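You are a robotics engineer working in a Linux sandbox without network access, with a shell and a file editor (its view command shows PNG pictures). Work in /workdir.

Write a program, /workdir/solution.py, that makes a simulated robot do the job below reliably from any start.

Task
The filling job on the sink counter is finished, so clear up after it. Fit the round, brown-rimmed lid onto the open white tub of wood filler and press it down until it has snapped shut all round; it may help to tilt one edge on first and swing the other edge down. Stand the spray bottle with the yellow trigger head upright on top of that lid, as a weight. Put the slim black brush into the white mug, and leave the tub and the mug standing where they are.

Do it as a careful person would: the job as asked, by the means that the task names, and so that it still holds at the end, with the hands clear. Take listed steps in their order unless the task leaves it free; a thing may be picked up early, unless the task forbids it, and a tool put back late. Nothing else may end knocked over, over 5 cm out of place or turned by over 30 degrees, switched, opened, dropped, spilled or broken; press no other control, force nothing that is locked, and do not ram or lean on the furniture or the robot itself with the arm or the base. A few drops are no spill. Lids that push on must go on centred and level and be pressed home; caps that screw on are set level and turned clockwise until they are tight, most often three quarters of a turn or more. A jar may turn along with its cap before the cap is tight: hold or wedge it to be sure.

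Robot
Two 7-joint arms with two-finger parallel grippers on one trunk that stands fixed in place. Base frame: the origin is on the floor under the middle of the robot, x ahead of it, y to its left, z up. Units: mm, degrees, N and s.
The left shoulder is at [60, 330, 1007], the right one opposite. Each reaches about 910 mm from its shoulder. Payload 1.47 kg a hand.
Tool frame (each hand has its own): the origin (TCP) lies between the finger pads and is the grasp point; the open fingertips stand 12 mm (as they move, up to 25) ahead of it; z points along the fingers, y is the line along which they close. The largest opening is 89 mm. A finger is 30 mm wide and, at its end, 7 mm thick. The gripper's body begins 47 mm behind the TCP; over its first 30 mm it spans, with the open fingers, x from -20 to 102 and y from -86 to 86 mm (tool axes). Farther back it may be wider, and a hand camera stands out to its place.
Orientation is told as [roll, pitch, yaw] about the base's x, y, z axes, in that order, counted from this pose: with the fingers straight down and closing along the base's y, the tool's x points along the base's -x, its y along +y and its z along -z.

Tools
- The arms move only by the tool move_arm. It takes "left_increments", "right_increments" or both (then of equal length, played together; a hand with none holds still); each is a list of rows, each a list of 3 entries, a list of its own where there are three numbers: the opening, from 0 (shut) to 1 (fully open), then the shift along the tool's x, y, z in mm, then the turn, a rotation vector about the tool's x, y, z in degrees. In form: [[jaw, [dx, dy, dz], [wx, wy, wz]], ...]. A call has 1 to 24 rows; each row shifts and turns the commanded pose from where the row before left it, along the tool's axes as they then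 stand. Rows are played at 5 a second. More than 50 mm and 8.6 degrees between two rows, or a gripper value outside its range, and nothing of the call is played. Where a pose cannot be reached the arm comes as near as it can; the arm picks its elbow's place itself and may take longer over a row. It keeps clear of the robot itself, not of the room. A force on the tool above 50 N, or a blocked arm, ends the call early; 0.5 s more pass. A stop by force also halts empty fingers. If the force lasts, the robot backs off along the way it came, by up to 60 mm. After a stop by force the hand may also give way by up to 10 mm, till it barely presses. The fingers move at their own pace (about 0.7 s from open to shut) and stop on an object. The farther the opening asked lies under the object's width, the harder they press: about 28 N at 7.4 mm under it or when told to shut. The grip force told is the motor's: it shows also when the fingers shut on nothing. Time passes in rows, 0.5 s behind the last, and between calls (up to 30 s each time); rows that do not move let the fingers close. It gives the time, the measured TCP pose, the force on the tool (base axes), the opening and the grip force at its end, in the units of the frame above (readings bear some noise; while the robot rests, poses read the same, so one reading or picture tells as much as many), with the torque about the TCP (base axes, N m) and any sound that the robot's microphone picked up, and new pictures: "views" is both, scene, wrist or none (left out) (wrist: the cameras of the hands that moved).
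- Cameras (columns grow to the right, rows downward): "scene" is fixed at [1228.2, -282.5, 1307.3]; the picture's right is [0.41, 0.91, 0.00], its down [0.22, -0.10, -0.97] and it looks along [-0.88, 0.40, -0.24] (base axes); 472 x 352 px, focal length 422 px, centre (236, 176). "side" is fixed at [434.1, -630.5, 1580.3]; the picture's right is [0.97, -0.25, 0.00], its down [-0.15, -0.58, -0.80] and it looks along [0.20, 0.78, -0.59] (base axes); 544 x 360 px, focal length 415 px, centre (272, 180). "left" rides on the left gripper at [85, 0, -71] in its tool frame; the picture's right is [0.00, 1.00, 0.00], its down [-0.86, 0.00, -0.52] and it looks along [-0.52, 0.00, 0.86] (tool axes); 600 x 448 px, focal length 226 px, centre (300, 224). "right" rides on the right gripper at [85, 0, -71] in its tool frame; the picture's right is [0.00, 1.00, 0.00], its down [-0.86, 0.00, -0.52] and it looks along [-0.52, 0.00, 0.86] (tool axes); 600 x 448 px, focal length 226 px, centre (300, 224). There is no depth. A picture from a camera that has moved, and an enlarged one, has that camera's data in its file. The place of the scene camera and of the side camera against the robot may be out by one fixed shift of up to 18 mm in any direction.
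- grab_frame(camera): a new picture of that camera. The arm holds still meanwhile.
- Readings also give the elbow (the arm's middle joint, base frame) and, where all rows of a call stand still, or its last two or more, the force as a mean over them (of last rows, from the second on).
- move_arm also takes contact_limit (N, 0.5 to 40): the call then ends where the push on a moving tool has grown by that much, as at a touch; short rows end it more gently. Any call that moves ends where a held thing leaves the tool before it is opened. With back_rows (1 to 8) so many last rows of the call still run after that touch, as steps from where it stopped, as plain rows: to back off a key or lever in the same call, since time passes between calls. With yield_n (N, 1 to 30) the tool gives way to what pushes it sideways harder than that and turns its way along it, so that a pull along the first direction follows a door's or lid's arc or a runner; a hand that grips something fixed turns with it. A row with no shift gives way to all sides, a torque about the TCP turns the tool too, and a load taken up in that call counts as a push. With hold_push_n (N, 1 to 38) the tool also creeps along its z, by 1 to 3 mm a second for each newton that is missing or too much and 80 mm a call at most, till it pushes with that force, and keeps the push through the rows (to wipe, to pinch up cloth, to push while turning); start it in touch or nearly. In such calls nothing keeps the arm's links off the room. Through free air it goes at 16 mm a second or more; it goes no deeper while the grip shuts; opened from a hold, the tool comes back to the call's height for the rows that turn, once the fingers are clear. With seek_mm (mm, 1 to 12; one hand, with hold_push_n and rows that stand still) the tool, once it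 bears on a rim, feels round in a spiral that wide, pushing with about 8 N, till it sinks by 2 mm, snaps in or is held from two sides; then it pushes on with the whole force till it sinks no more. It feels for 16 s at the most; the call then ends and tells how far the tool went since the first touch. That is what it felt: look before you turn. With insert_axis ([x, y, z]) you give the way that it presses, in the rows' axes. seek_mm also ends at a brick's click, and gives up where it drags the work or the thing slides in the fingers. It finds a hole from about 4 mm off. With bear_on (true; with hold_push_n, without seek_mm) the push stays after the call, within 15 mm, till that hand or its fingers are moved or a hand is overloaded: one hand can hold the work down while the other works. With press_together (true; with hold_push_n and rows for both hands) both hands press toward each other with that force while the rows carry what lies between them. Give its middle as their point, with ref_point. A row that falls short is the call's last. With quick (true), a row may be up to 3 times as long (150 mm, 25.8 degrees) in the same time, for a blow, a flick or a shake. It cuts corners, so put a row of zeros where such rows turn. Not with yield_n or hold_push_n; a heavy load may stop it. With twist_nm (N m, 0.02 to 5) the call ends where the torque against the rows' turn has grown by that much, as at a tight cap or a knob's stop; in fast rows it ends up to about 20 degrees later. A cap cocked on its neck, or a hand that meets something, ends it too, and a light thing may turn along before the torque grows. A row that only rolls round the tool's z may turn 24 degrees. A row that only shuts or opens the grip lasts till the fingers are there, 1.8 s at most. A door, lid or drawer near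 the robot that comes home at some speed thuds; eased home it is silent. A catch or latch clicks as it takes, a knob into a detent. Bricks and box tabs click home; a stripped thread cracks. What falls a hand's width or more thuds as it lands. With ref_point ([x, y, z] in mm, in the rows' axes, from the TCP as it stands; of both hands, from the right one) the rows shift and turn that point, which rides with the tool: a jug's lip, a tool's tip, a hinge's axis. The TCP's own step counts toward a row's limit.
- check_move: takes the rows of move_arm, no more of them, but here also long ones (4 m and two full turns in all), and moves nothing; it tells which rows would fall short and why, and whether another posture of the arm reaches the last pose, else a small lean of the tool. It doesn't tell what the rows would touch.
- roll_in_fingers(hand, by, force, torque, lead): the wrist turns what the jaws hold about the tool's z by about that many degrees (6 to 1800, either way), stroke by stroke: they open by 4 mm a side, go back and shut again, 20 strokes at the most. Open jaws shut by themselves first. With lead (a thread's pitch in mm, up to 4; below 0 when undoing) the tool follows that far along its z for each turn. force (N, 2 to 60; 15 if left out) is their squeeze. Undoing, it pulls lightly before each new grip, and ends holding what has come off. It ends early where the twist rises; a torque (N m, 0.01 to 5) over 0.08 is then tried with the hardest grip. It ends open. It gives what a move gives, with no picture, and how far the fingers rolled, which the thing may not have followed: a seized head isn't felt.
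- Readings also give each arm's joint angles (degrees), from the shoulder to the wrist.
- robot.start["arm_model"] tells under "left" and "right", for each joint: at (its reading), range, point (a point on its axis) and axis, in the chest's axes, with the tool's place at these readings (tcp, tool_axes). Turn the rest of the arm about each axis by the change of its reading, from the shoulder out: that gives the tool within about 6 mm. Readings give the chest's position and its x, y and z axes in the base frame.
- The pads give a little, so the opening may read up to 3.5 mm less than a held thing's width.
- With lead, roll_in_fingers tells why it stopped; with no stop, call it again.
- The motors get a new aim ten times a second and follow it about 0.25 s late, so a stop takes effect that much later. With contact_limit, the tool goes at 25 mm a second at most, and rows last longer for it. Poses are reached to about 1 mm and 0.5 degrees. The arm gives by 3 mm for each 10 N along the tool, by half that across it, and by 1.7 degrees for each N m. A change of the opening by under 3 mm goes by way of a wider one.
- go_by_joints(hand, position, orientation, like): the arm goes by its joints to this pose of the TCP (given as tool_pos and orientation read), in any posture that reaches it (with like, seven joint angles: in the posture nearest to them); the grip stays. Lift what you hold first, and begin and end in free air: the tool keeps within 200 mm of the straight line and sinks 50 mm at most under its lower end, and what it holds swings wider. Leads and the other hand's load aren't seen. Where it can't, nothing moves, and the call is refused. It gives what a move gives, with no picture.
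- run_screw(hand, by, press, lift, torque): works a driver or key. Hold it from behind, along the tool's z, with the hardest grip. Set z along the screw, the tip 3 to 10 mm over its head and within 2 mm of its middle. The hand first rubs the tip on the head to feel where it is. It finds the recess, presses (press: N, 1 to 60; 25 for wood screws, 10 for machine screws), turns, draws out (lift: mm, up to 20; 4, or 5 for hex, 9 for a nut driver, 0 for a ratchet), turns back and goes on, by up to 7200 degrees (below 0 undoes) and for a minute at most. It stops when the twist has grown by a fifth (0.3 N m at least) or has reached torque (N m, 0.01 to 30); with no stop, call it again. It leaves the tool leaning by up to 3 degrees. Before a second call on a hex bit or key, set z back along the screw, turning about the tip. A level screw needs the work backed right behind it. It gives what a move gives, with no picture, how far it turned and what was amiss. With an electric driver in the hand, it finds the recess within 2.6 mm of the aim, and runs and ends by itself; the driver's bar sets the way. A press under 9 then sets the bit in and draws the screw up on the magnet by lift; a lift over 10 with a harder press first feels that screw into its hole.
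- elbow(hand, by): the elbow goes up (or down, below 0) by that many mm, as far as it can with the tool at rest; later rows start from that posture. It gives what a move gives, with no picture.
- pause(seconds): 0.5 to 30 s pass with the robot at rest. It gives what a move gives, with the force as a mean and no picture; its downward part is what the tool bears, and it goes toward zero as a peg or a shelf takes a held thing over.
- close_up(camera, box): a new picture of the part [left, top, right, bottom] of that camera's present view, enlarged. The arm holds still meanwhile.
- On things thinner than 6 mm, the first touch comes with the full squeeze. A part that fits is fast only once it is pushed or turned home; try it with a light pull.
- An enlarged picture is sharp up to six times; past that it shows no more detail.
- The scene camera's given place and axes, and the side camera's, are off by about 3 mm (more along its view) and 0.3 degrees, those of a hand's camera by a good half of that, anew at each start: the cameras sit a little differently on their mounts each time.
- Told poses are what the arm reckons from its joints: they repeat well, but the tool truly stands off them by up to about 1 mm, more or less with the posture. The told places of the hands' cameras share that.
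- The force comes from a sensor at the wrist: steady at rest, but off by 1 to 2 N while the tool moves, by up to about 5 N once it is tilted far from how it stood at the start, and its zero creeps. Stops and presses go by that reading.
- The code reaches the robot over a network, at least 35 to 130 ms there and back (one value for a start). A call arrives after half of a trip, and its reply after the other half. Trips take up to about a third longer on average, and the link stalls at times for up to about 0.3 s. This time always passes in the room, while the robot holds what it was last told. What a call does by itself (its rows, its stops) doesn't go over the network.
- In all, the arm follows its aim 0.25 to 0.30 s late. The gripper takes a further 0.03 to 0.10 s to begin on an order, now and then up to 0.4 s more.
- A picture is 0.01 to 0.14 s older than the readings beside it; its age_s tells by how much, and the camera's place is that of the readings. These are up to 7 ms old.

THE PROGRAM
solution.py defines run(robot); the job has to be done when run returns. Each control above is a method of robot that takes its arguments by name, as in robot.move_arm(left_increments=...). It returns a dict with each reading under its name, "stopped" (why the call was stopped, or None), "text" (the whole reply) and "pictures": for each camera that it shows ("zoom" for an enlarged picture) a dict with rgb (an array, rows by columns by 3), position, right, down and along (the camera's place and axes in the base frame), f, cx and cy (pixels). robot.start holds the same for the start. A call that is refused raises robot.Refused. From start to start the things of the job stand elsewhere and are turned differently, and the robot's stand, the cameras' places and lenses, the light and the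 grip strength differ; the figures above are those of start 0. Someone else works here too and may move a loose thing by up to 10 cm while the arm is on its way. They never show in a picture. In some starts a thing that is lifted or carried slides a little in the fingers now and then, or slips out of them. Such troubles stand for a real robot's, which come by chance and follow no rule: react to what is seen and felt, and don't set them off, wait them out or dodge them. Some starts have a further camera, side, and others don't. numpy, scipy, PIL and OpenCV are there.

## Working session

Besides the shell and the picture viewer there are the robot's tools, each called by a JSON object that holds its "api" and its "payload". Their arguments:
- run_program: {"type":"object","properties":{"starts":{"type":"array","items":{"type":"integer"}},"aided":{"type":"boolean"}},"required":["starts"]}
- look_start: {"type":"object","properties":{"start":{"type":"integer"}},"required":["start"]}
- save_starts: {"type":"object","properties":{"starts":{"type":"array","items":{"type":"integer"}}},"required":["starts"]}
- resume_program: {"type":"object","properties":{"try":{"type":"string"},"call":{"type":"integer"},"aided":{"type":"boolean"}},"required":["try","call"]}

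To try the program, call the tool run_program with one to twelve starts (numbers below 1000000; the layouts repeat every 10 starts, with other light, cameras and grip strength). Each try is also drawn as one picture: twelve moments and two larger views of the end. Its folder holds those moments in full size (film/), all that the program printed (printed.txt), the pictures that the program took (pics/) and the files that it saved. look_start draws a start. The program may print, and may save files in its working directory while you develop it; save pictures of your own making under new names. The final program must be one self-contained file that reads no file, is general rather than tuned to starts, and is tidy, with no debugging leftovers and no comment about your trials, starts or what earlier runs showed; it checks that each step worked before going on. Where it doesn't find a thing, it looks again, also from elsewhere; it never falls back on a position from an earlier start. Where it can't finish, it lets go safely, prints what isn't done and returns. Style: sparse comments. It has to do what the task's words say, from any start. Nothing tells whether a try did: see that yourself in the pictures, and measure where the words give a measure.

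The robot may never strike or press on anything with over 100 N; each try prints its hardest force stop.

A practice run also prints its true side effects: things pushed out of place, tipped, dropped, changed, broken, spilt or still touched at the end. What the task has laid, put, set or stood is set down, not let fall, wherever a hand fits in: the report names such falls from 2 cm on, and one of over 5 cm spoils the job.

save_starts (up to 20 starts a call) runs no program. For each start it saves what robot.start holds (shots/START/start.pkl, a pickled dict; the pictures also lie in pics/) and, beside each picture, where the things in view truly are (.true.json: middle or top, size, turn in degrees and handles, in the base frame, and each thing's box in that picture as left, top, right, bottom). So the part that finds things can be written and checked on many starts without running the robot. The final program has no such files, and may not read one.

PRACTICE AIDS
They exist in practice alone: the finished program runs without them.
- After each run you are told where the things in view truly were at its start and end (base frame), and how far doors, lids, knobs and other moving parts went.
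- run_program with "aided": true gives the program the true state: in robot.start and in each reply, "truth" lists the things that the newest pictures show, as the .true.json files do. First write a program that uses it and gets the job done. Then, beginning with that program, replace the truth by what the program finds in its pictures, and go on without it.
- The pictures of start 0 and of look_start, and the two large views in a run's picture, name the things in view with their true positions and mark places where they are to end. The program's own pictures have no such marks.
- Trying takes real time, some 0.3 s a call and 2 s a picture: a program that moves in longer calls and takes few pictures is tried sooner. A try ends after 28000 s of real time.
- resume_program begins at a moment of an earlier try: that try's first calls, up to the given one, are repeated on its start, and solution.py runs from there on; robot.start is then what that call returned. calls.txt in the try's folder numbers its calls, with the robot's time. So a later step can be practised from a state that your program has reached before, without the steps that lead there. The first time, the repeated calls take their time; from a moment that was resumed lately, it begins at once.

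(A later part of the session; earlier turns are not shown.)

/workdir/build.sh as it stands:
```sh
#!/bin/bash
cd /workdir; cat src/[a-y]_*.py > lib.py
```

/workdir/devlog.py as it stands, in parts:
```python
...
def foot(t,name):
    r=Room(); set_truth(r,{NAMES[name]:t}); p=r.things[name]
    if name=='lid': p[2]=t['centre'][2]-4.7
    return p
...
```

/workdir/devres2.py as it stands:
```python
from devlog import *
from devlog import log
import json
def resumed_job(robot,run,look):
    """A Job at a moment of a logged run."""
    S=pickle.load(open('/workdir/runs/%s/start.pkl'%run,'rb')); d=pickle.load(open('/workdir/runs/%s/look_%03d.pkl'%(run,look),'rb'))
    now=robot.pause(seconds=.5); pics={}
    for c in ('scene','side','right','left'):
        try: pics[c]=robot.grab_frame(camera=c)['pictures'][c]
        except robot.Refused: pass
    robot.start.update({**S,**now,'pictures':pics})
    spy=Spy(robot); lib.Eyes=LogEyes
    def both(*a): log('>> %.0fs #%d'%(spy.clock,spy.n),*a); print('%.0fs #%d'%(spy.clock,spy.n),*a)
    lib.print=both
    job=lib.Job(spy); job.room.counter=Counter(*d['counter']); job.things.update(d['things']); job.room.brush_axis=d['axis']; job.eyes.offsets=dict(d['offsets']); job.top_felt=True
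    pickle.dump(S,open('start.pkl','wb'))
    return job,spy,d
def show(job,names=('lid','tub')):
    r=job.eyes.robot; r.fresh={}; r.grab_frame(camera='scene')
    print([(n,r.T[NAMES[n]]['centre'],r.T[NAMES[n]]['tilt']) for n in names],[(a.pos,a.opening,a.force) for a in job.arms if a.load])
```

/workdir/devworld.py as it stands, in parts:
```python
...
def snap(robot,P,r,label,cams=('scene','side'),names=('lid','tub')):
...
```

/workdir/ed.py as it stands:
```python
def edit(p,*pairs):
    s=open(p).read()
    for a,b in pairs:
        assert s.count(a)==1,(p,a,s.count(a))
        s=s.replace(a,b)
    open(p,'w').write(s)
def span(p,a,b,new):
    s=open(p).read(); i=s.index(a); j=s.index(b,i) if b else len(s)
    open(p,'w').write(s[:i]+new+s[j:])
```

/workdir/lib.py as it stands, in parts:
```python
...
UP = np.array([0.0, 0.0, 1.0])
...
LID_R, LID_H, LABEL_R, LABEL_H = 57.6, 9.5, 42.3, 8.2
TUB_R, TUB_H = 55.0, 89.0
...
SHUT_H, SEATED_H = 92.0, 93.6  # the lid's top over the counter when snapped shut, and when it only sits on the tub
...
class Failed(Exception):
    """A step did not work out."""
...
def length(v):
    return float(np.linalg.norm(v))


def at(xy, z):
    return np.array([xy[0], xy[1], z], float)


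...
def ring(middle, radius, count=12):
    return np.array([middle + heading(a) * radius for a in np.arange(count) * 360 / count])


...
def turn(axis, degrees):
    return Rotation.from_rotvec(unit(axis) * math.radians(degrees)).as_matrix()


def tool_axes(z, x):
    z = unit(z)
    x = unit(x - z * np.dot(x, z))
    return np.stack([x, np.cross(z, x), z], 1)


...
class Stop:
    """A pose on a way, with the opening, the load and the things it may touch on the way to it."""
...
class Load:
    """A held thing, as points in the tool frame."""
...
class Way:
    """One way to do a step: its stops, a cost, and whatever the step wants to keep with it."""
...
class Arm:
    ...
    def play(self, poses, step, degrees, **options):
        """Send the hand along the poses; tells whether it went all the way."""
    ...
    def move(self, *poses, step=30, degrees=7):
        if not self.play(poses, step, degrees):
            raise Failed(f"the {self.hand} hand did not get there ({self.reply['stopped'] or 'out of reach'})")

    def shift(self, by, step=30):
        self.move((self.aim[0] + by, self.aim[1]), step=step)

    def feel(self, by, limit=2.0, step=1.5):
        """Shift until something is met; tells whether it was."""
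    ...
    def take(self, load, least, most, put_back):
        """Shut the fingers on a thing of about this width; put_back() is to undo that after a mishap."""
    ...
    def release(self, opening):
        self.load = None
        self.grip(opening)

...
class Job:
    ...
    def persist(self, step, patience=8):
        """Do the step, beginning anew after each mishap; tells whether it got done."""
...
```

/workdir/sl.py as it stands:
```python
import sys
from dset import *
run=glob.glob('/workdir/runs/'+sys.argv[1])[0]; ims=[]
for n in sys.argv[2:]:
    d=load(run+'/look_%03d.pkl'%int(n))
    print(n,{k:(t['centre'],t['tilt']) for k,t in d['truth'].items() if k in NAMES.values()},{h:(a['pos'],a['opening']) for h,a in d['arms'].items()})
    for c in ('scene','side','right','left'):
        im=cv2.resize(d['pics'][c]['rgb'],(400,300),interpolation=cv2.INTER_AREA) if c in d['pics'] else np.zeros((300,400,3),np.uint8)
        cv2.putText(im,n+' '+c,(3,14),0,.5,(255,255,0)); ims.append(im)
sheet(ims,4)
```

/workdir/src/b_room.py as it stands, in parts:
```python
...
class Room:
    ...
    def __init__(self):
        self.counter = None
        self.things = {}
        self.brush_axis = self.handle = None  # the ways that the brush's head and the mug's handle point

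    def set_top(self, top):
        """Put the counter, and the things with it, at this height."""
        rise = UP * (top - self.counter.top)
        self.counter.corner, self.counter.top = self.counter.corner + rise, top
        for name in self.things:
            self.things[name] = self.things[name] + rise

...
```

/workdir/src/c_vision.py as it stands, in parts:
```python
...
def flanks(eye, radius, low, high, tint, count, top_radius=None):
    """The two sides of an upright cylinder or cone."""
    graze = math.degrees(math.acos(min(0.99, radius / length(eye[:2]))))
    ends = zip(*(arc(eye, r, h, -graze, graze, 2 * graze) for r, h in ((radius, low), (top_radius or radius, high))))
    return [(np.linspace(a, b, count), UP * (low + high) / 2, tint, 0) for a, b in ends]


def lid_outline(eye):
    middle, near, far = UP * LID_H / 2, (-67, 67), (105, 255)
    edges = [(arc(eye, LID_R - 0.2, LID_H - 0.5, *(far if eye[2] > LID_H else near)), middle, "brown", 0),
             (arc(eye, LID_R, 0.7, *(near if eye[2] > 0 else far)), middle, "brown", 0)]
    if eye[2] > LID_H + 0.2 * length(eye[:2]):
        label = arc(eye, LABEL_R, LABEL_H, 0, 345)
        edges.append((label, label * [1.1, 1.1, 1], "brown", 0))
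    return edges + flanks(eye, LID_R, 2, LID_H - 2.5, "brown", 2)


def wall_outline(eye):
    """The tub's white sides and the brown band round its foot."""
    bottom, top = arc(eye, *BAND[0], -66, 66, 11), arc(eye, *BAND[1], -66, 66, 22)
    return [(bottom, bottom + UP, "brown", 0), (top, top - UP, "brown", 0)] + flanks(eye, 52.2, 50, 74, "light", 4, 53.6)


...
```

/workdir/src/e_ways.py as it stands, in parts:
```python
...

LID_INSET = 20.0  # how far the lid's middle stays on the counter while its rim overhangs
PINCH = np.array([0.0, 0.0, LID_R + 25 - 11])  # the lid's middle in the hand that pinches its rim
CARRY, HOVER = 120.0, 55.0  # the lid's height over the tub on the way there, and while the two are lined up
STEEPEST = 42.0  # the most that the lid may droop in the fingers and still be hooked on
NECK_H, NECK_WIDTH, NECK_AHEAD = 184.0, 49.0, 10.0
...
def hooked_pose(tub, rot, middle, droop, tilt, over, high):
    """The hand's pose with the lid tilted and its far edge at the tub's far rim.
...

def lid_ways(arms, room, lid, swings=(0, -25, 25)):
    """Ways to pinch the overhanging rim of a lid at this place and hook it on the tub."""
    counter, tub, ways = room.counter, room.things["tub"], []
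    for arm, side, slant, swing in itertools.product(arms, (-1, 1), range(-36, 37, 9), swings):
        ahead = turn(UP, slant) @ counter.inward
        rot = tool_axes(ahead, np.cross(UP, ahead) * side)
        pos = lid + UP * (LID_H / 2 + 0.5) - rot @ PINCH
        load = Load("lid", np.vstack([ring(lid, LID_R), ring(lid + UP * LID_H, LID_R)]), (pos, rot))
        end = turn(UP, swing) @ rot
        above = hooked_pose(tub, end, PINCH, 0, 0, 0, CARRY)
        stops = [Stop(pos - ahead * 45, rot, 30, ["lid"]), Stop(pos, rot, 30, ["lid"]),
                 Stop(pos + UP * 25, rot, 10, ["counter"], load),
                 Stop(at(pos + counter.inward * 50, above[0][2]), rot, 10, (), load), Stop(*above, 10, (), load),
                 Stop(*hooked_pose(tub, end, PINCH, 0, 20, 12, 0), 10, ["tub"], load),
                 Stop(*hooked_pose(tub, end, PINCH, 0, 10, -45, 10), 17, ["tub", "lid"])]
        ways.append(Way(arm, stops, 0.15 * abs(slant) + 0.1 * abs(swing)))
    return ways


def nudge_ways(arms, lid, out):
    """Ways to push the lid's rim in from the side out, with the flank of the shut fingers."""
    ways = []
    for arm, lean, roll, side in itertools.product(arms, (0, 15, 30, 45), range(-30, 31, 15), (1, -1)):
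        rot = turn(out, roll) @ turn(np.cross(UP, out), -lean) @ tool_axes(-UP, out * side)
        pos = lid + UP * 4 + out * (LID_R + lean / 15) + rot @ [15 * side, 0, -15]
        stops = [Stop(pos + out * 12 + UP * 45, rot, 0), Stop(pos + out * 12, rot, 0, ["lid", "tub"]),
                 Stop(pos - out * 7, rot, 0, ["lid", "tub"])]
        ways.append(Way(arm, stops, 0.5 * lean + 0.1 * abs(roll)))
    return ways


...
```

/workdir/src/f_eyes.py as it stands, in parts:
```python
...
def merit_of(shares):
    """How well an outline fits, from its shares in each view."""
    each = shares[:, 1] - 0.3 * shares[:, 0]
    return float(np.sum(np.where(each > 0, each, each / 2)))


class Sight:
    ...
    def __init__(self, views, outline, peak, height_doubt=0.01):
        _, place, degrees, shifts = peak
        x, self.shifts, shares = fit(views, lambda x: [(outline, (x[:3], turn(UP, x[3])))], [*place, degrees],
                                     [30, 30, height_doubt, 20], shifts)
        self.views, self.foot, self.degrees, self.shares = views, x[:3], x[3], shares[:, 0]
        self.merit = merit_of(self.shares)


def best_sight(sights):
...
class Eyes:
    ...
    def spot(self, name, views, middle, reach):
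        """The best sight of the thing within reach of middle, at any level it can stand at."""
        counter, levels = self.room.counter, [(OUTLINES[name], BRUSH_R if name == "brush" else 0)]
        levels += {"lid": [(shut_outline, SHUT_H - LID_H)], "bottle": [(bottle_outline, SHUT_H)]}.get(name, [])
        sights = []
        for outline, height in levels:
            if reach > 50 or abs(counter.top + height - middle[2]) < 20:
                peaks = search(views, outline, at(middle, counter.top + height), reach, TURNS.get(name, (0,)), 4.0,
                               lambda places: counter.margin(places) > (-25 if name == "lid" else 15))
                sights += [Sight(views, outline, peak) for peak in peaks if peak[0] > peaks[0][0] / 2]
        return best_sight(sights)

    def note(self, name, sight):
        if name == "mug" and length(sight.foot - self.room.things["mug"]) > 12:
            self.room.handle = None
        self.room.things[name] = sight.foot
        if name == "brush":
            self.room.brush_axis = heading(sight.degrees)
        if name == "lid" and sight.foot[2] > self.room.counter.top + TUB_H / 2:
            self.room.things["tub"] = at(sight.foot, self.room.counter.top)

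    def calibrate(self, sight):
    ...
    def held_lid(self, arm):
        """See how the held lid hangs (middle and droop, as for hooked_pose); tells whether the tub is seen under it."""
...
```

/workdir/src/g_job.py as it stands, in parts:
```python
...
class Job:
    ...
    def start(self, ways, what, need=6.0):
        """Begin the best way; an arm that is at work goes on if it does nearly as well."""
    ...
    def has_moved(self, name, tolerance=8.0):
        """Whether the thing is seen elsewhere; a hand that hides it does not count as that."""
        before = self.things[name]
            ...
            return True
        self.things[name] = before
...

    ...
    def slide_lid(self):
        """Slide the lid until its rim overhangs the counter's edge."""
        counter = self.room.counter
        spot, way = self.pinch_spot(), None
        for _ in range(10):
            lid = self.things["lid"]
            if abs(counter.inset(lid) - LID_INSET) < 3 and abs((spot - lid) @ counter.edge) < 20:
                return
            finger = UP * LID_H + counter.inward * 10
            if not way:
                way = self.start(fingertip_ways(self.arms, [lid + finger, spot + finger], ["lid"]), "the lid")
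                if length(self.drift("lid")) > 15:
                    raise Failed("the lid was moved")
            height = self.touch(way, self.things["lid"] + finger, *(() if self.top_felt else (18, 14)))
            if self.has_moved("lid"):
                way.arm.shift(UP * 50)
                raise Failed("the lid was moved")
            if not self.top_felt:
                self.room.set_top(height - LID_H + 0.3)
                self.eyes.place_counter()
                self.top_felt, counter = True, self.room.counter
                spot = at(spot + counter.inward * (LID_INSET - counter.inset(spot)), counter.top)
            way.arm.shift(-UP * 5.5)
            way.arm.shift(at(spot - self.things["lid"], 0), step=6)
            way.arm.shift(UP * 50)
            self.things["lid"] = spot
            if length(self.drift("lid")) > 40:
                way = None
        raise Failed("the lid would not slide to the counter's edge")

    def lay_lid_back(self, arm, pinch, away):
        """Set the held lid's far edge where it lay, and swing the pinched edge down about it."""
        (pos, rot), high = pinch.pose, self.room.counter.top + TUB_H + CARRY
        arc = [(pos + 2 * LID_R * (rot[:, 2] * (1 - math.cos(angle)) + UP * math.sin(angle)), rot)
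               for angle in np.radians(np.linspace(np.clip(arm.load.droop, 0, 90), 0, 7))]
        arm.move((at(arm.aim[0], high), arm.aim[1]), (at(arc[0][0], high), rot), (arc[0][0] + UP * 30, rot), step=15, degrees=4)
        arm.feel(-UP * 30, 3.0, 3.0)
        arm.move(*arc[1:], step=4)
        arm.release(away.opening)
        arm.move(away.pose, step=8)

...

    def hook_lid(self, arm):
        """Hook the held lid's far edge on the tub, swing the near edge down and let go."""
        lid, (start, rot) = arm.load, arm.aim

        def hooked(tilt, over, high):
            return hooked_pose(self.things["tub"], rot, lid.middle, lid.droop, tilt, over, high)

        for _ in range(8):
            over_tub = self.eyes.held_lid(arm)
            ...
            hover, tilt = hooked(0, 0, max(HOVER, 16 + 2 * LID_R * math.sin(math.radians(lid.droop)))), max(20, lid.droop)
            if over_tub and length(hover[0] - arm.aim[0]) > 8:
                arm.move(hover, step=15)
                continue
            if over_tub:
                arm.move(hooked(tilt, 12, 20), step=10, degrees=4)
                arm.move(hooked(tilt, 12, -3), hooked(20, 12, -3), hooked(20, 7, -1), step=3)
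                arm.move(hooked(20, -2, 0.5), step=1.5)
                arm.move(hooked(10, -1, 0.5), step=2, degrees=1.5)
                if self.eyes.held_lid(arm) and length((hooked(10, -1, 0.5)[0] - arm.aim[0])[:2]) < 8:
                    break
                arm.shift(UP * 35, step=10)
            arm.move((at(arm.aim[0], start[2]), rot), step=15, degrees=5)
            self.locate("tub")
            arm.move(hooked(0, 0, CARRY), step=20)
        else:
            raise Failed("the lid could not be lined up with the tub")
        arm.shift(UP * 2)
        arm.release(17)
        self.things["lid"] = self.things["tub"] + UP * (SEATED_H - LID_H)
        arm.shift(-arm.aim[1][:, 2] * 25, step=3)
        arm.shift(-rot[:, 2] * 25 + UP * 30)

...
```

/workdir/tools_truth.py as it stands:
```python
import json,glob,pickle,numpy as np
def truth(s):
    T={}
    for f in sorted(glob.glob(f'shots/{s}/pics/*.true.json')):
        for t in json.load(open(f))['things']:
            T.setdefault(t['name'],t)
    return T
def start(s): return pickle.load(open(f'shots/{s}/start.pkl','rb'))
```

```bash
cd /workdir && cat t_plan.py; cat mont.py; cat dset.py | head -40
```

```text
from devworld import *
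import pickle,json,sys,time,lib
np.set_printoptions(precision=0,suppress=True)
def setup(s):
    S=pickle.load(open('/workdir/shots/%d/start.pkl'%s,'rb')); T={}
    for c in S['pictures']: T.update({t['name']:t for t in json.load(open('/workdir/shots/%d/pics/000_%s.true.json'%(s,c)))['things']})
    r=Fake(S); r.Refused=KeyError
    room,_=make(r,T); job=Job(r); job.room.counter=room.counter; job.things.update(room.things); job.room.brush_axis=room.brush_axis
    job.room.handle=heading(T[NAMES['mug']]['yaw'])
    middle=at(np.mean(list(job.things.values()),0),985)
    for a in job.arms: put(a,best_ways(watch_ways(a,middle),25)[0].posture)
    return job
def put(a,q):
    a.posture=q; p,R=a.chain.forward(q[None])[:2]; a.pos,a.rot=p[0],R[0]; a.aim=(p[0],R[0])
RAD={'lid':58,'tub':56,'mug':47,'bottle':44,'brush':12}
def shuffle(job,name,rng,far=100):
    room=job.room; old=room.things[name]
    for _ in range(500):
        p=old+heading(rng.uniform(0,360))*rng.uniform(40,far); ax=heading(rng.uniform(0,360))
        pts=p+(np.linspace(-72,72,7)[:,None]*ax if name=='brush' else np.zeros((1,3)))
        if room.counter.margin(pts).min()<RAD[name]+3: continue
        if all((room.thing_distance(k,pts+UP*4).min() if k=='brush' else np.linalg.norm((pts-room.things[k])[:,:2],axis=1).min()-RAD[k])>RAD[name]+3 for k in room.things if k!=name and not(name=='tub' and k=='lid' and room.things['lid'][2]>1000)):
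            room.things[name]=p
            if name=='brush': room.brush_axis=ax
            return True
def shut(job): job.things['lid']=job.things['tub']+UP*(SHUT_H-LID_H)
if __name__=='__main__':
  what=sys.argv[1]; n=int(sys.argv[2]); rng=np.random.default_rng(int(sys.argv[3]))
  for s in range(int(sys.argv[4]),int(sys.argv[5])):
    for k in range(n):
        job=setup(s); t0=time.time(); moved=''
        if what=='brush':
            shut(job); job.things['bottle']=job.things['tub']+UP*SHUT_H
            if k: moved=('brush','brush','mug')[k%3]; shuffle(job,moved,rng)
            try:
                w=job.brush_way()
                if not w:
                    moved2=None
                    for pick in best_ways(brush_pick_ways(job.arms,job.room,ANY_GRIPS),5)[:10]:
                        ws=best_ways(brush_shift_ways(job.room,pick),5,enough=1)
                        if ws: moved2=ws[0].by; break
                    if moved2 is None: raise Failed('no shift %s %s'%(length((job.things['brush']-job.things['mug'])[:2]),job.room.counter.local(job.things['brush']+np.array([[-72],[72]])*job.room.brush_axis)[:,:2].ravel()))
                    print('   shift',moved2); job.things['brush']=job.things['brush']+moved2; w=job.brush_way()
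                    if not w: raise Failed('after shift')
                out=(w.arm.hand,w.grip,len(w.stops),round(w.worth),round(angle_between(w.stops[1].pose[1],w.stops[-1].pose[1])))
            except Failed as e: out='FAIL %s'%e
        if what=='bottle':
            if k: moved=('bottle','bottle','tub')[k%3]; shuffle(job,moved,rng)
            shut(job); w=best_ways(bottle_ways(job.arms,job.room,job.things['tub']+UP*SHUT_H),4)
            out=(w[0].arm.hand,len(w),round(w[0].worth),'head',round(azimuth(w[0].stops[1].pose[1][:,2])-job.room.counter.degrees)) if w else 'FAIL'
        if what=='lid':
            if k: moved=('lid','tub')[k%2]; shuffle(job,moved,rng)
            try:
                spot=job.pinch_spot(); f=UP*LID_H+job.room.counter.inward*10; a=best_ways(fingertip_ways(job.arms,[job.things['lid']+f,spot+f],['lid'])); d=length(spot-job.things['lid'])
                job.things['lid']=spot; w=best_ways(lid_ways(job.arms,job.room,spot),3); shut(job); m=job.things['lid']+UP*LID_H
                b=best_ways(fingertip_ways(job.arms,[m,*ring(m,44,4)],['lid','tub']))
                out=(round(d),[(x[0].arm.hand,round(x[0].worth)) if x else 'FAIL' for x in (a,w,b)])
            except Failed as e: out='FAIL %s'%e
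        print(s,moved,moved and job.room.counter.local(job.things[moved])[:2],out,'%.0fs'%(time.time()-t0),flush=True)
import sys
from PIL import Image, ImageDraw
import os
def mont(files,out,cols=4,w=None):
    ims=[Image.open(f).convert('RGB') for f in files]
    W=w or max(i.width for i in ims)
    ims=[i.resize((W,int(i.height*W/i.width)),Image.LANCZOS) if w else i for i in ims]
    H=max(i.height for i in ims)
    cols=min(cols,len(ims))
    M=Image.new('RGB',(W*cols,H*((len(ims)+cols-1)//cols)))
    for k,i in enumerate(ims):
        ImageDraw.Draw(i).text((3,3),'/'.join(files[k].split('/')[-3::2]),fill=(255,255,0))
        M.paste(i,((k%cols)*W,(k//cols)*H))
    M.save(out)
if __name__=='__main__':
    cols=int(sys.argv[1]); w=int(sys.argv[2]) or None
    mont(sys.argv[3:],'/workdir/pics/m.png',cols,w)
import pickle,glob,cv2,numpy as np,functools
from devworld import *
RUNS=sorted(glob.glob('/workdir/runs/022_start[1235]')+glob.glob('/workdir/runs/023_start*')+glob.glob('/workdir/runs/015_start*'))
def load(f,decode=True):
    d=pickle.load(open(f,'rb'))
    if decode:
        for p in d['pics'].values(): p['rgb']=cv2.imdecode(p['rgb'],1)
    d['file']=f; return d
def looks(label,runs=None):
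    for r in runs or RUNS:
        for f in sorted(glob.glob(r+'/look_*.pkl')):
            d=load(f,False)
            if d['label']==label: yield f
def true_foot(d,name):
    t=d['truth'].get(NAMES[name])
    if not t: return None
    r=Room(); set_truth(r,{NAMES[name]:t}); p=r.things[name]
    if name=='lid': p[2]=t['centre'][2]-4.7
    return p
import tools_truth as tt, os
@functools.lru_cache(None)
def start_of(run): return pickle.load(open(run+'/start.pkl','rb'))
def world(d):
    S=start_of(os.path.dirname(d['file'])); room=Room(); arms=[Arm(Fake(S),room,h) for h in HANDS]
    for a in arms:
        st=d['arms'][a.hand]; a.pos,a.rot,a.opening,a.posture=st['pos'],st['rot'],st['opening'],st['posture']
        if st['load']: a.load=Load(st['load'][0],np.zeros((1,3)),(a.pos,a.rot)); a.load.points=st['load'][1]
    arms[0].other,arms[1].other=arms[1],arms[0]
    room.things.update(d['things']); room.brush_axis=d['axis']
    for k in list(room.things):
        p=true_foot(d,k)
        if p is not None: room.things[k]=p
    return room,arms
def views_of(d,name,cams=None):
    room,arms=world(d); out=[]
    skip={'lid':('lid','tub'),'tub':('lid','tub')}.get(name,(name,))
    for c,p in d['pics'].items():
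        if cams and c not in cams: continue
        v=View(p,c,2.0 if c in HANDS else 10.0); v.hide(arms[0].solids()+arms[1].solids()+room.solids(skip)); out.append(v)
    return out
```

```bash
cd /workdir && OMP_NUM_THREADS=1 python sl.py 036_start2 15 16 19
```

```text
15 {'wood filler tub': ([664.0, -128.0, 990.0], 0), 'spray bottle of green cleaner': ([611.0, 188.0, 1064.0], 0), 'lid': ([449.0, -217.0, 950.0], 0), 'black detail brush': ([567.0, 45.0, 949.0], 1), 'enamel mug': ([716.0, 5.0, 985.0], 0)} {'right': (array([ 381.4, -194.5,  950.5]), 30.1), 'left': (array([ 307.4,  234.6, 1356.9]), 88.7)}
16 {'wood filler tub': ([664.0, -128.0, 990.0], 0), 'spray bottle of green cleaner': ([611.0, 188.0, 1064.0], 0), 'lid': ([618.0, -111.0, 1099.0], 93), 'black detail brush': ([567.0, 45.0, 949.0], 1), 'enamel mug': ([716.0, 5.0, 985.0], 0)} {'right': (array([ 595.5, -105.4, 1155.2]), 5.6), 'left': (array([ 307.4,  234.6, 1356.9]), 88.7)}
19 {'wood filler tub': ([664.0, -128.0, 990.0], 0), 'spray bottle of green cleaner': ([611.0, 188.0, 1064.0], 0), 'lid': ([514.0, -242.0, 950.0], 180), 'black detail brush': ([567.0, 45.0, 949.0], 1), 'enamel mug': ([716.0, 5.0, 985.0], 0)} {'right': (array([ 311.1, -248. , 1350.5]), 0.0), 'left': (array([ 307.4,  234.6, 1356.9]), 88.7)}
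```

View /workdir/pics/m.png

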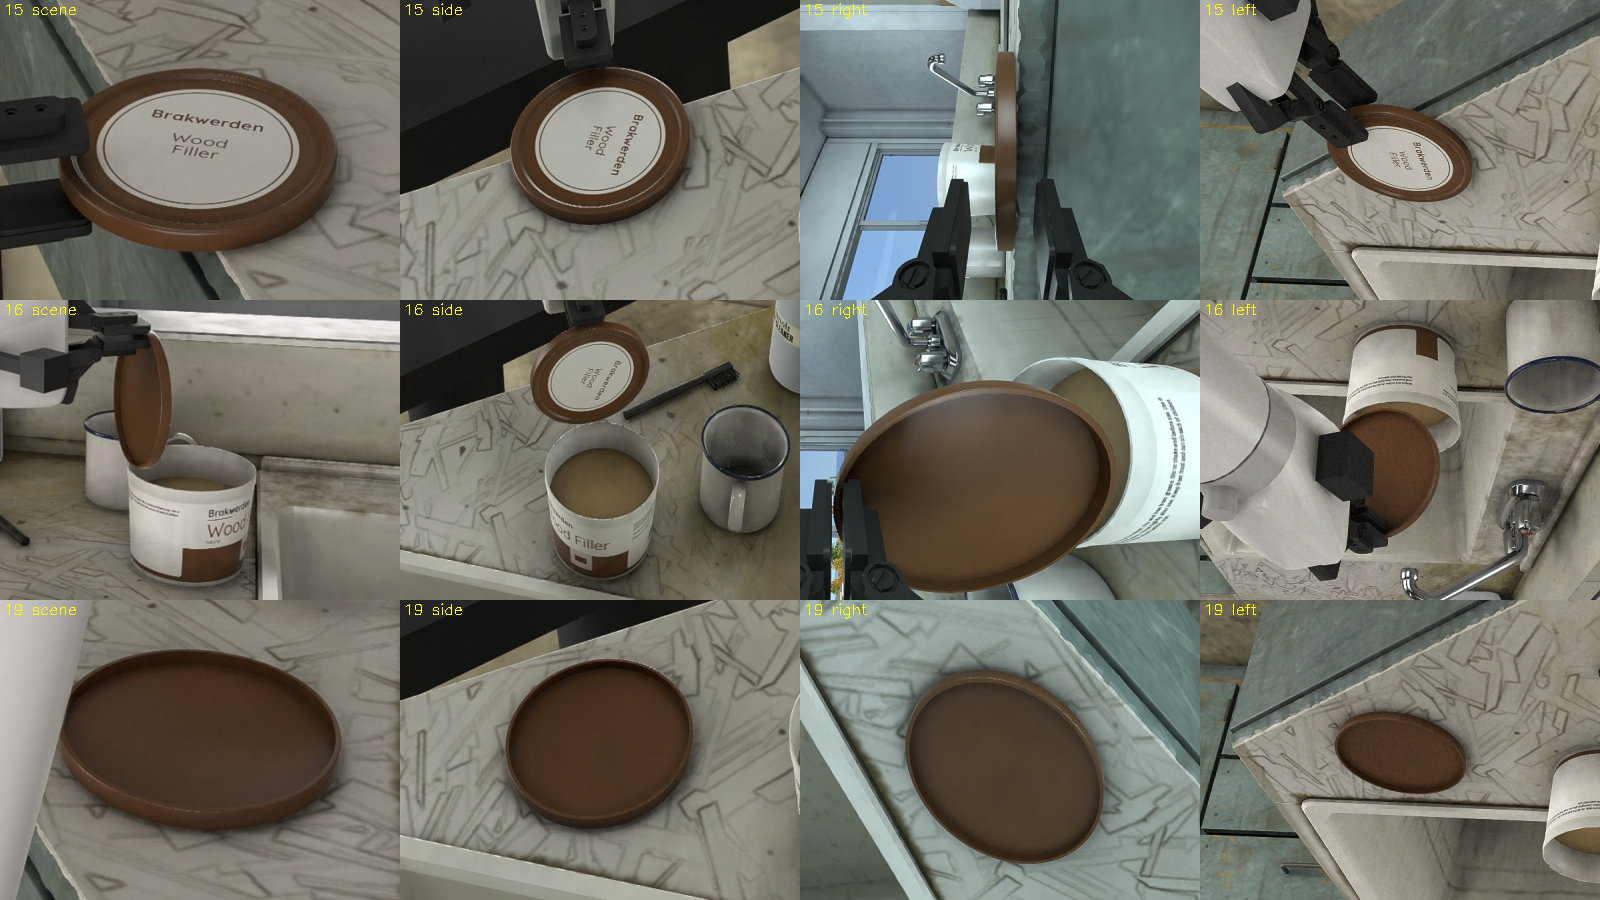

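```bash
cd /workdir && cp -r src src_bak2 && python - <<'E'
from ed import *
edit('src/b_room.py',("""        self.brush_axis = self.handle = None  # the ways that the brush's head and the mug's handle point
""","""        self.brush_axis = self.handle = None  # the ways that the brush's head and the mug's handle point
        self.upturned = False  # whether the lid lies on its face
"""))
span('src/c_vision.py','def lid_outline','def wall_outline','''def rim_outline(eye):
    """The lid without its label, as it shows when it is upturned."""
    middle, near, far = UP * LID_H / 2, (-67, 67), (105, 255)
    edges = [(arc(eye, LID_R - 0.2, LID_H - 0.5, *(far if eye[2] > LID_H else near)), middle, "brown", 0),
             (arc(eye, LID_R, 0.7, *(near if eye[2] > 0 else far)), middle, "brown", 0)]
    return edges + flanks(eye, LID_R, 2, LID_H - 2.5, "brown", 2)


def lid_outline(eye):
    label = arc(eye, LABEL_R, LABEL_H, 0, 345)
    return rim_outline(eye) + [(label, label * [1.1, 1.1, 1], "brown", 0)] * int(eye[2] > LID_H + 0.2 * length(eye[:2]))


''')
edit('src/f_eyes.py',("""        self.views, self.foot, self.degrees, self.shares = views, x[:3], x[3], shares[:, 0]
        self.merit = merit_of(self.shares)
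""","""        self.views, self.foot, self.degrees, self.shares = views, x[:3], x[3], shares[:, 0]
        self.upturned = outline is rim_outline
        self.merit = merit_of(self.shares) * (0.6 if self.upturned else 1)  # the rim alone fits either way up
"""),
("""levels += {"lid": [(shut_outline, SHUT_H - LID_H)], "bottle": [(bottle_outline, SHUT_H)]}.get(name, [])""",
"""levels += {"lid": [(rim_outline, 0), (shut_outline, SHUT_H - LID_H)], "bottle": [(bottle_outline, SHUT_H)]}.get(name, [])"""),
("""        if name == "lid" and sight.foot[2] > self.room.counter.top + TUB_H / 2:
            self.room.things["tub"] = at(sight.foot, self.room.counter.top)
""","""        if name == "lid":
            self.room.upturned = sight.upturned
            if sight.foot[2] > self.room.counter.top + TUB_H / 2:
                self.room.things["tub"] = at(sight.foot, self.room.counter.top)
"""))
edit('src/e_ways.py',("LID_INSET = 20.0","LID_INSET = 18.0"),("LID_R + 25 - 11]","LID_R + 25 - 20]"))
span('src/e_ways.py','def lid_ways','def nudge_ways','''def lid_ways(arms, room, lid):
    """Ways to pinch the overhanging rim of a lid at this place, roll it over if it is upturned, and hook it on the tub."""
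    counter, tub, ways = room.counter, room.things["tub"], []
    rolls = ((90, 180), (-90, 180)) if room.upturned else ((0,),)
    for arm, side, slant, swing, roll in itertools.product(arms, (-1, 1), range(-28, 29, 7), (0, -25, 25), rolls):
        ahead = turn(UP, slant) @ counter.inward
        rot = tool_axes(ahead, np.cross(UP, ahead) * side)
        pos = lid + UP * (LID_H / 2 + 0.5) - rot @ PINCH
        load = Load("lid", np.vstack([ring(lid, LID_R), ring(lid + UP * LID_H, LID_R)]), (pos, rot))
        end = turn(UP, swing) @ turn(ahead, roll[-1]) @ rot
        above = hooked_pose(tub, end, PINCH, 0, 0, 0, CARRY)
        high = at(pos + counter.inward * 50, above[0][2])
        stops = [Stop(pos - ahead * 50, rot, 30, ["lid"]), Stop(pos, rot, 30, ["lid"]),
                 Stop(pos + UP * 25, rot, 10, ["counter"], load),
                 *[Stop(high, turn(ahead, angle) @ rot, 10, (), load) for angle in dict.fromkeys((0, *roll))],
                 Stop(*above, 10, (), load), Stop(*hooked_pose(tub, end, PINCH, 0, 20, 12, 0), 10, ["tub"], load),
                 Stop(*hooked_pose(tub, end, PINCH, 0, HOOKED, -55, 12), 17, ["tub", "lid"])]
        ways.append(Way(arm, stops, 0.15 * abs(slant) + 0.1 * abs(swing), back=(pos, turn(ahead, roll[-1]) @ rot)))
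    return ways


''')
edit('src/e_ways.py',("STEEPEST = 42.0","HOOKED = 12.0  # the lid's tilt on the tub when the fingers let go\nSTEEPEST = 42.0"))
span('src/g_job.py','    def lay_lid_back','    def hook_lid','''    def lay_lid_back(self, arm, pos, rot):
        """Stand the held lid's far edge where it lay and let the near edge down on the lower finger."""
        lid, ahead, high = arm.load, rot[:, 2], self.room.counter.top + TUB_H + CARRY
        lean, arc = np.clip(lid.droop, 0, 68), []
        for share in np.linspace(1, 0, 7):
            rim = pos + rot @ PINCH + ahead * LID_R - turn(np.cross(UP, ahead), lean * share) @ ahead * 2 * LID_R
            tipped = turn(np.cross(UP, ahead), (lean - lid.droop) * share) @ rot
            arc.append((rim - tipped @ (lid.middle * share + PINCH * (1 - share) - [0, 0, LID_R]), tipped))
        arm.move((at(arm.aim[0], high), arm.aim[1]), (at(arc[0][0], high), rot), (arc[0][0] + UP * 25, arc[0][1]), step=15, degrees=4)
        arm.feel(-UP * 32, 3.0, 3.0)
        arm.release(24)
        arm.move(*arc[1:], step=4)
        arm.shift(-ahead * 50, step=8)

    def take_lid(self):
        """Pinch the overhanging rim and bring the lid high over the tub."""
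        way = self.start(lid_ways(self.arms, self.room, self.things["lid"]), "the lid's rim", 3)
        arm, (before, pinch, lift, *carry, _, _) = way.arm, way.stops
        if self.has_moved("lid", 6):
            raise Failed("the lid was moved")
        if not arm.play([pinch.pose], 6, 5, contact_limit=6) or self.has_moved("lid", 6):
            arm.move(before.pose, step=10)
            raise Failed("the lid did not come between the fingers")
        lift.load.middle, lift.load.droop = PINCH, 0.0
        arm.take(lift.load, 6, 13, lambda: self.lay_lid_back(arm, *way.back))
        arm.move(lift.pose, step=8)
        arm.move(*[stop.pose for stop in carry], step=20)
        return arm

''')
edit('src/g_job.py',("""                arm.move(hooked(10, -1, 0.5), step=2, degrees=1.5)
                if self.eyes.held_lid(arm) and length((hooked(10, -1, 0.5)[0] - arm.aim[0])[:2]) < 8:""","""                arm.move(hooked(HOOKED, -1, 0.5), step=2, degrees=1.5)
                if self.eyes.held_lid(arm) and length((hooked(HOOKED, -1, 0.5)[0] - arm.aim[0])[:2]) < 8:"""),
("arm.shift(-arm.aim[1][:, 2] * 25, step=3)\n        arm.shift(-rot","arm.shift(-arm.aim[1][:, 2] * 35, step=3)\n        arm.shift(-rot"),
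("finger = UP * LID_H + counter.inward * 10","finger = UP * (1.5 if self.room.upturned else LID_H) + counter.inward * 12"),
("self.room.set_top(height - LID_H + 0.3)","self.room.set_top(height - finger[2] + 0.3)"))
E
./build.sh; sed -i "s/out=(round(d),\[(x\[0\].arm.hand,round(x\[0\].worth)) if x else 'FAIL' for x in (a,w,b)\])/out=(round(d),[(x[0].arm.hand,round(x[0].worth)) if x else 'FAIL' for x in (a,w,b)],w and round(azimuth(w[0].stops[1].pose[1][:,2])-azimuth(job.room.counter.inward)),len(w))/" t_plan.py
sed -i "s/        if what=='lid':/        if what in('lid','flip'):\n            job.room.upturned=what=='flip'/" t_plan.py
export OMP_NUM_THREADS=1; (python t_plan.py lid 3 1 0 10 > /tmp/a.txt 2>&1 &) ; python t_plan.py flip 2 1 0 10 > /tmp/b.txt 2>&1; sleep 5; cat /tmp/a.txt /tmp/b.txt
```

```text
0   (107, [('right', 52), ('left', 55), ('right', 66)], 0, 47) 4s
0 tub [-15. 302.] (107, [('right', 52), ('left', 55), ('right', 68)], 0, 48) 4s
0 lid [ 27. 325.] (83, [('right', 52), ('left', 55), ('right', 66)], 0, 59) 4s
1   (58, [('right', 52), ('left', 55), ('right', 67)], 0, 35) 4s
1 tub [-11. 356.] (58, [('right', 52), ('left', 55), ('right', 67)], 0, 38) 5s
1 lid [ 29. 327.] (78, [('right', 52), ('left', 51), ('right', 67)], -7, 24) 6s
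2   (82, [('right', 52), ('left', 55), ('right', 68)], 0, 39) 6s
2 tub [-14. 370.] (82, [('right', 52), ('left', 55), ('right', 66)], 0, 39) 6s
2 lid [ 19. 347.] (86, [('right', 52), ('left', 55), ('right', 68)], 0, 53) 7s
3   (52, [('right', 53), ('left', 55), ('right', 71)], 0, 34) 5s
3 tub [-31. 350.] (52, [('right', 53), ('left', 51), ('right', 66)], -7, 32) 5s
3 lid [ 28. 288.] (44, [('right', 53), ('left', 48), ('right', 71)], -7, 15) 6s
4   (187, [('right', 51), ('right', 44), ('right', 74)], -14, 17) 16s
4 tub [-17. 282.] (105, [('right', 52), ('left', 25), ('right', 75)], -21, 5) 15s
4 lid [ 33. 326.] (152, [('right', 51), ('right', 45), ('right', 75)], -7, 23) 17s
5   (99, [('right', 52), ('left', 55), ('right', 68)], 0, 35) 4s
5 tub [-27. 359.] (99, [('right', 52), ('left', 55), ('right', 68)], 0, 35) 4s
5 lid [ 28. 337.] (47, [('right', 52), ('left', 55), ('right', 68)], 0, 35) 4s
6   (105, [('right', 51), ('left', 55), ('right', 67)], 0, 35) 4s
6 tub [-34. 355.] (105, [('right', 51), ('left', 55), ('right', 67)], 0, 35) 5s
6 lid [ 24. 330.] (45, [('right', 52), ('left', 55), ('right', 67)], 0, 47) 4s
7   (103, [('right', 51), ('left', 55), ('right', 63)], 0, 43) 5s
7 tub [ 19. 377.] (103, [('right', 51), ('left', 55), ('right', 62)], 0, 43) 4s
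7 lid [ 20. 324.] (63, [('right', 50), ('left', 55), ('right', 63)], 0, 32) 4s
8   (97, [('right', 53), ('left', 51), ('right', 70)], -7, 24) 6s
8 tub [ 14. 375.] (97, [('right', 53), ('left', 51), ('right', 61)], -7, 19) 4s
8 lid [ 28. 333.] (51, [('right', 53), ('left', 46), ('right', 70)], -7, 15) 4s
9   (55, [('right', 52), ('left', 55), ('right', 69)], 0, 37) 4s
9 tub [-27. 360.] (55, [('right', 52), ('left', 55), ('right', 69)], 0, 31) 4s
9 lid [  7. 309.] (52, [('right', 52), ('left', 55), ('right', 69)], 0, 47) 6s
0   (107, [('right', 52), ('left', 52), ('right', 66)], 0, 30) 9s
0 tub [-15. 302.] (107, [('right', 52), ('left', 52), ('right', 68)], 0, 31) 13s
1   (58, [('right', 52), ('left', 52), ('right', 67)], 0, 29) 15s
1 tub [  3. 377.] (58, [('right', 52), ('left', 52), ('right', 64)], 0, 28) 13s
2   (82, [('right', 52), ('left', 52), ('right', 68)], 0, 31) 11s
2 tub [-22. 375.] (82, [('right', 52), ('left', 52), ('left', 63)], 0, 27) 11s
3   (52, [('right', 53), ('left', 52), ('right', 71)], 0, 24) 12s
3 tub [ 10. 329.] (52, [('right', 53), ('left', 52), ('right', 68)], 0, 22) 10s
4   (187, [('right', 51), ('right', 43), ('right', 75)], -7, 9) 37s
4 tub [ -7. 320.] (187, [('right', 51), ('right', 43), ('right', 75)], -7, 16) 37s
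5   (99, [('right', 52), ('left', 52), ('right', 68)], 0, 24) 10s
5 tub [-43. 352.] (99, [('right', 52), ('left', 52), ('right', 68)], 0, 24) 14s
6   (105, [('right', 51), ('left', 52), ('right', 67)], 0, 24) 14s
6 tub [-30. 351.] (105, [('right', 51), ('left', 52), ('right', 67)], 0, 23) 13s
7   (103, [('right', 51), ('left', 52), ('right', 63)], 0, 33) 14s
7 tub [ -5. 383.] (103, [('right', 51), ('left', 52), ('right', 62)], 0, 31) 14s
8   (97, [('right', 53), ('left', 48), ('right', 70)], -7, 14) 14s
8 tub [ 14. 375.] (97, [('right', 53), ('left', 48), ('right', 61)], -7, 11) 13s
9   (55, [('right', 52), ('left', 52), ('right', 69)], 0, 26) 18s
9 tub [ 22. 352.] (55, [('right', 52), ('left', 52), ('right', 69)], 0, 24) 13s
```

```bash
cd /workdir && cat > solution.py <<'E'
import sys
sys.path.insert(0,'/workdir')
from devres2 import *
def run(robot):
    job,spy,d=resumed_job(robot,'036_start2',16)
    arm=job.arms[0]; p=pickle.load(open('/workdir/runs/036_start2/look_015.pkl','rb'))['arms']['right']
    arm.load=Load('lid',np.zeros((1,3)),(arm.pos,arm.rot)); arm.load.points=d['arms']['right']['load'][1]; arm.held_width=arm.opening; arm.asked=0
    arm.load.middle,arm.load.droop=PINCH,0
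    job.eyes.held_lid(arm); print(arm.load.middle,arm.load.droop,arm.opening)
    rel=arm.release
    def release(o):
        snap(spy,arm.pos,130,'touch'); rel(o); snap(spy,arm.pos,130,'open')
    arm.release=release
    job.lay_lid_back(arm,p['pos']+p['rot'][:,2]*7,p['rot']); arm.release=rel
    snap(spy,arm.pos,130,'laid')
    print(job.persist(job.close_tub,3)); show(job)
E
```

```text
(no output)
```

{"api": "resume_program", "payload": {"try": "036_start2", "call": 97, "aided": true}}

```text
start 2: the program ran to its end; ended at 243 s after 134 calls; force stops 0; side effects: none; picture: runs/037_start2/film.png
truly, at the start (base frame, mm): wood filler tub middle [664.0, -128.0, 990.0], turned 20.0 degrees; spray bottle of green cleaner middle [611.0, 188.0, 1064.0], turned -45.0 degrees; lid middle [529.0, -232.0, 950.0], turned -45.0 degrees; black detail brush middle [567.0, 45.0, 949.0], turned 87.0 degrees; enamel mug middle [716.0, 5.0, 985.0], turned -45.0 degrees; spray trigger middle [590.0, 209.0, 1196.0], turned to -0.0 degrees (shut 0.0, open 18.0); spray head middle [606.0, 194.0, 1100.0], turned -45.0 degrees
truly, at the end (base frame, mm): wood filler tub middle [665.0, -127.0, 990.0], turned 20.0 degrees; spray bottle of green cleaner middle [611.0, 188.0, 1064.0], turned -45.0 degrees; lid middle [665.0, -127.0, 1033.0], turned -53.0 degrees; black detail brush middle [567.0, 45.0, 949.0], turned 87.0 degrees; enamel mug middle [716.0, 5.0, 985.0], turned -45.0 degrees; swing spout middle [954.0, -288.0, 1069.0], turned to 0.0 degrees (shut -35.0, open 70.0); spray trigger middle [590.0, 209.0, 1196.0], turned to -0.0 degrees (shut 0.0, open 18.0); spray head middle [606.0, 194.0, 1100.0], turned -45.0 degrees; hot tap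 middle [990.0, -213.0, 999.0], turned to 0.0 degrees (shut 0.0, open 85.0); cold tap middle [1062.0, -285.0, 999.0], turned to 0.0 degrees (shut 0.0, open 85.0)
truly, parts that move: spray trigger turns from 0 (shut) to 18 (open) degrees: -0 at the start, -0 to -0 on the way, -0 at the end; swing spout turns from -35 (shut) to 70 (open) degrees: 0 at the start, 0 to 0 on the way, 0 at the end; hot tap turns from 0 (shut) to 85 (open) degrees: 0 at the start, 0 to 0 on the way, 0 at the end; cold tap turns from 0 (shut) to 85 (open) degrees: 0 at the start, 0 to 0 on the way, 0 at the end
[-1.  -1.8 78.1] 92.60161681953097 5.6
touch [('lid', [485.0, -230.0, 1002.0], 69, [926.0, 1077.0]), ('tub', [664.0, -128.0, 990.0], 0, [945.0, 1034.0])]
open [('lid', [485.0, -228.0, 1001.0], 68, [925.0, 1077.0]), ('tub', [664.0, -128.0, 990.0], 0, [945.0, 1034.0])]
laid [('lid', [446.0, -211.0, 950.0], 0, [945.0, 955.0]), ('tub', [664.0, -128.0, 990.0], 0, [945.0, 1034.0])]
205s #98 rim [92.1 92.3 91.8 91.9]
243s #128 pressed [90.7 90.7 90.8 90.8 91. ] [1, 0]
True
[('lid', [665.0, -127.0, 1033.0], 0), ('tub', [665.0, -127.0, 990.0], 0)] []
```

```bash
cd /workdir && cat > solution.py <<'E'
import sys
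sys.path.insert(0,'/workdir')
from devres2 import *
def run(robot):
    job,spy,d=resumed_job(robot,'036_start2',17)
    show(job)
    print(job.persist(job.close_tub,3)); show(job)
E
```

```text
(no output)
```

{"api": "resume_program", "payload": {"try": "036_start2", "call": 103, "aided": true}}

```text
start 2: the program ran to its end; ended at 140 s after 41 calls; force stops 0; side effects: none; picture: runs/038_start2/film.png
truly, at the start (base frame, mm): wood filler tub middle [664.0, -128.0, 990.0], turned 20.0 degrees; spray bottle of green cleaner middle [611.0, 188.0, 1064.0], turned -45.0 degrees; lid middle [529.0, -232.0, 950.0], turned -45.0 degrees; black detail brush middle [567.0, 45.0, 949.0], turned 87.0 degrees; enamel mug middle [716.0, 5.0, 985.0], turned -45.0 degrees; spray trigger middle [590.0, 209.0, 1196.0], turned to -0.0 degrees (shut 0.0, open 18.0); spray head middle [606.0, 194.0, 1100.0], turned -45.0 degrees
truly, at the end (base frame, mm): wood filler tub middle [664.0, -128.0, 990.0], turned 20.0 degrees; spray bottle of green cleaner middle [611.0, 188.0, 1064.0], turned -45.0 degrees; lid middle [514.0, -242.0, 950.0], turned -133.0 degrees; black detail brush middle [567.0, 45.0, 949.0], turned 87.0 degrees; enamel mug middle [716.0, 5.0, 985.0], turned -45.0 degrees; spray trigger middle [590.0, 209.0, 1196.0], turned to -0.0 degrees (shut 0.0, open 18.0); spray head middle [606.0, 194.0, 1100.0], turned -45.0 degrees
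truly, parts that move: spray trigger turns from 0 (shut) to 18 (open) degrees: -0 at the start, -0 to -0 on the way, -0 at the end; swing spout turns from -35 (shut) to 70 (open) degrees: 0 at the start, 0 to 0 on the way, 0 at the end; hot tap turns from 0 (shut) to 85 (open) degrees: 0 at the start, 0 to 0 on the way, 0 at the end
[('lid', [514.0, -242.0, 950.0], 180), ('tub', [664.0, -128.0, 990.0], 0)] []
127s #19 no free way to the lid
127s #27 no free way to the lid
127s #35 no free way to the lid
False
[('lid', [514.0, -242.0, 950.0], 180), ('tub', [664.0, -128.0, 990.0], 0)] []
```

```bash
cd /workdir && python - <<'E'
from ed import *
edit('src/g_job.py',("""[lid + finger, spot + finger], ["lid"]), "the lid")""","""[lid + finger, spot + finger], ["lid", "counter"]), "the lid")"""))
E
./build.sh
```

```text
(no output)
```

{"api": "resume_program", "payload": {"try": "036_start2", "call": 103, "aided": true}}

```text
start 2: the program ran to its end; ended at 278 s after 141 calls; force stops 0; side effects: none; picture: runs/039_start2/film.png
truly, at the start (base frame, mm): wood filler tub middle [664.0, -128.0, 990.0], turned 20.0 degrees; spray bottle of green cleaner middle [611.0, 188.0, 1064.0], turned -45.0 degrees; lid middle [529.0, -232.0, 950.0], turned -45.0 degrees; black detail brush middle [567.0, 45.0, 949.0], turned 87.0 degrees; enamel mug middle [716.0, 5.0, 985.0], turned -45.0 degrees; spray trigger middle [590.0, 209.0, 1196.0], turned to -0.0 degrees (shut 0.0, open 18.0); spray head middle [606.0, 194.0, 1100.0], turned -45.0 degrees
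truly, at the end (base frame, mm): wood filler tub middle [663.0, -127.0, 990.0], turned 21.0 degrees; spray bottle of green cleaner middle [611.0, 188.0, 1064.0], turned -45.0 degrees; lid middle [663.0, -127.0, 1033.0], turned 116.0 degrees; black detail brush middle [567.0, 45.0, 949.0], turned 87.0 degrees; enamel mug middle [716.0, 5.0, 985.0], turned -45.0 degrees; swing spout middle [954.0, -288.0, 1069.0], turned to 0.0 degrees (shut -35.0, open 70.0); spray trigger middle [590.0, 209.0, 1196.0], turned to -0.0 degrees (shut 0.0, open 18.0); spray head middle [606.0, 194.0, 1100.0], turned -45.0 degrees; hot tap middle [990.0, -213.0, 999.0], turned to 0.0 degrees (shut 0.0, open 85.0); cold tap middle [1062.0, -285.0, 999.0], turned to 0.0 degrees (shut 0.0, open 85.0)
truly, parts that move: spray trigger turns from 0 (shut) to 18 (open) degrees: -0 at the start, -0 to -0 on the way, -0 at the end; swing spout turns from -35 (shut) to 70 (open) degrees: 0 at the start, 0 to 0 on the way, 0 at the end; hot tap turns from 0 (shut) to 85 (open) degrees: 0 at the start, 0 to 0 on the way, 0 at the end; cold tap turns from 0 (shut) to 85 (open) degrees: 0 at the start, 0 to 0 on the way, 0 at the end
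[('lid', [514.0, -242.0, 950.0], 180), ('tub', [664.0, -128.0, 990.0], 0)] []
238s #104 rim [91.8 91.7 91.8 92. ]
278s #135 pressed [90.  90.  89.8 90.  90.2] [1, 0]
True
[('lid', [663.0, -127.0, 1033.0], 0), ('tub', [663.0, -127.0, 990.0], 0)] []
```

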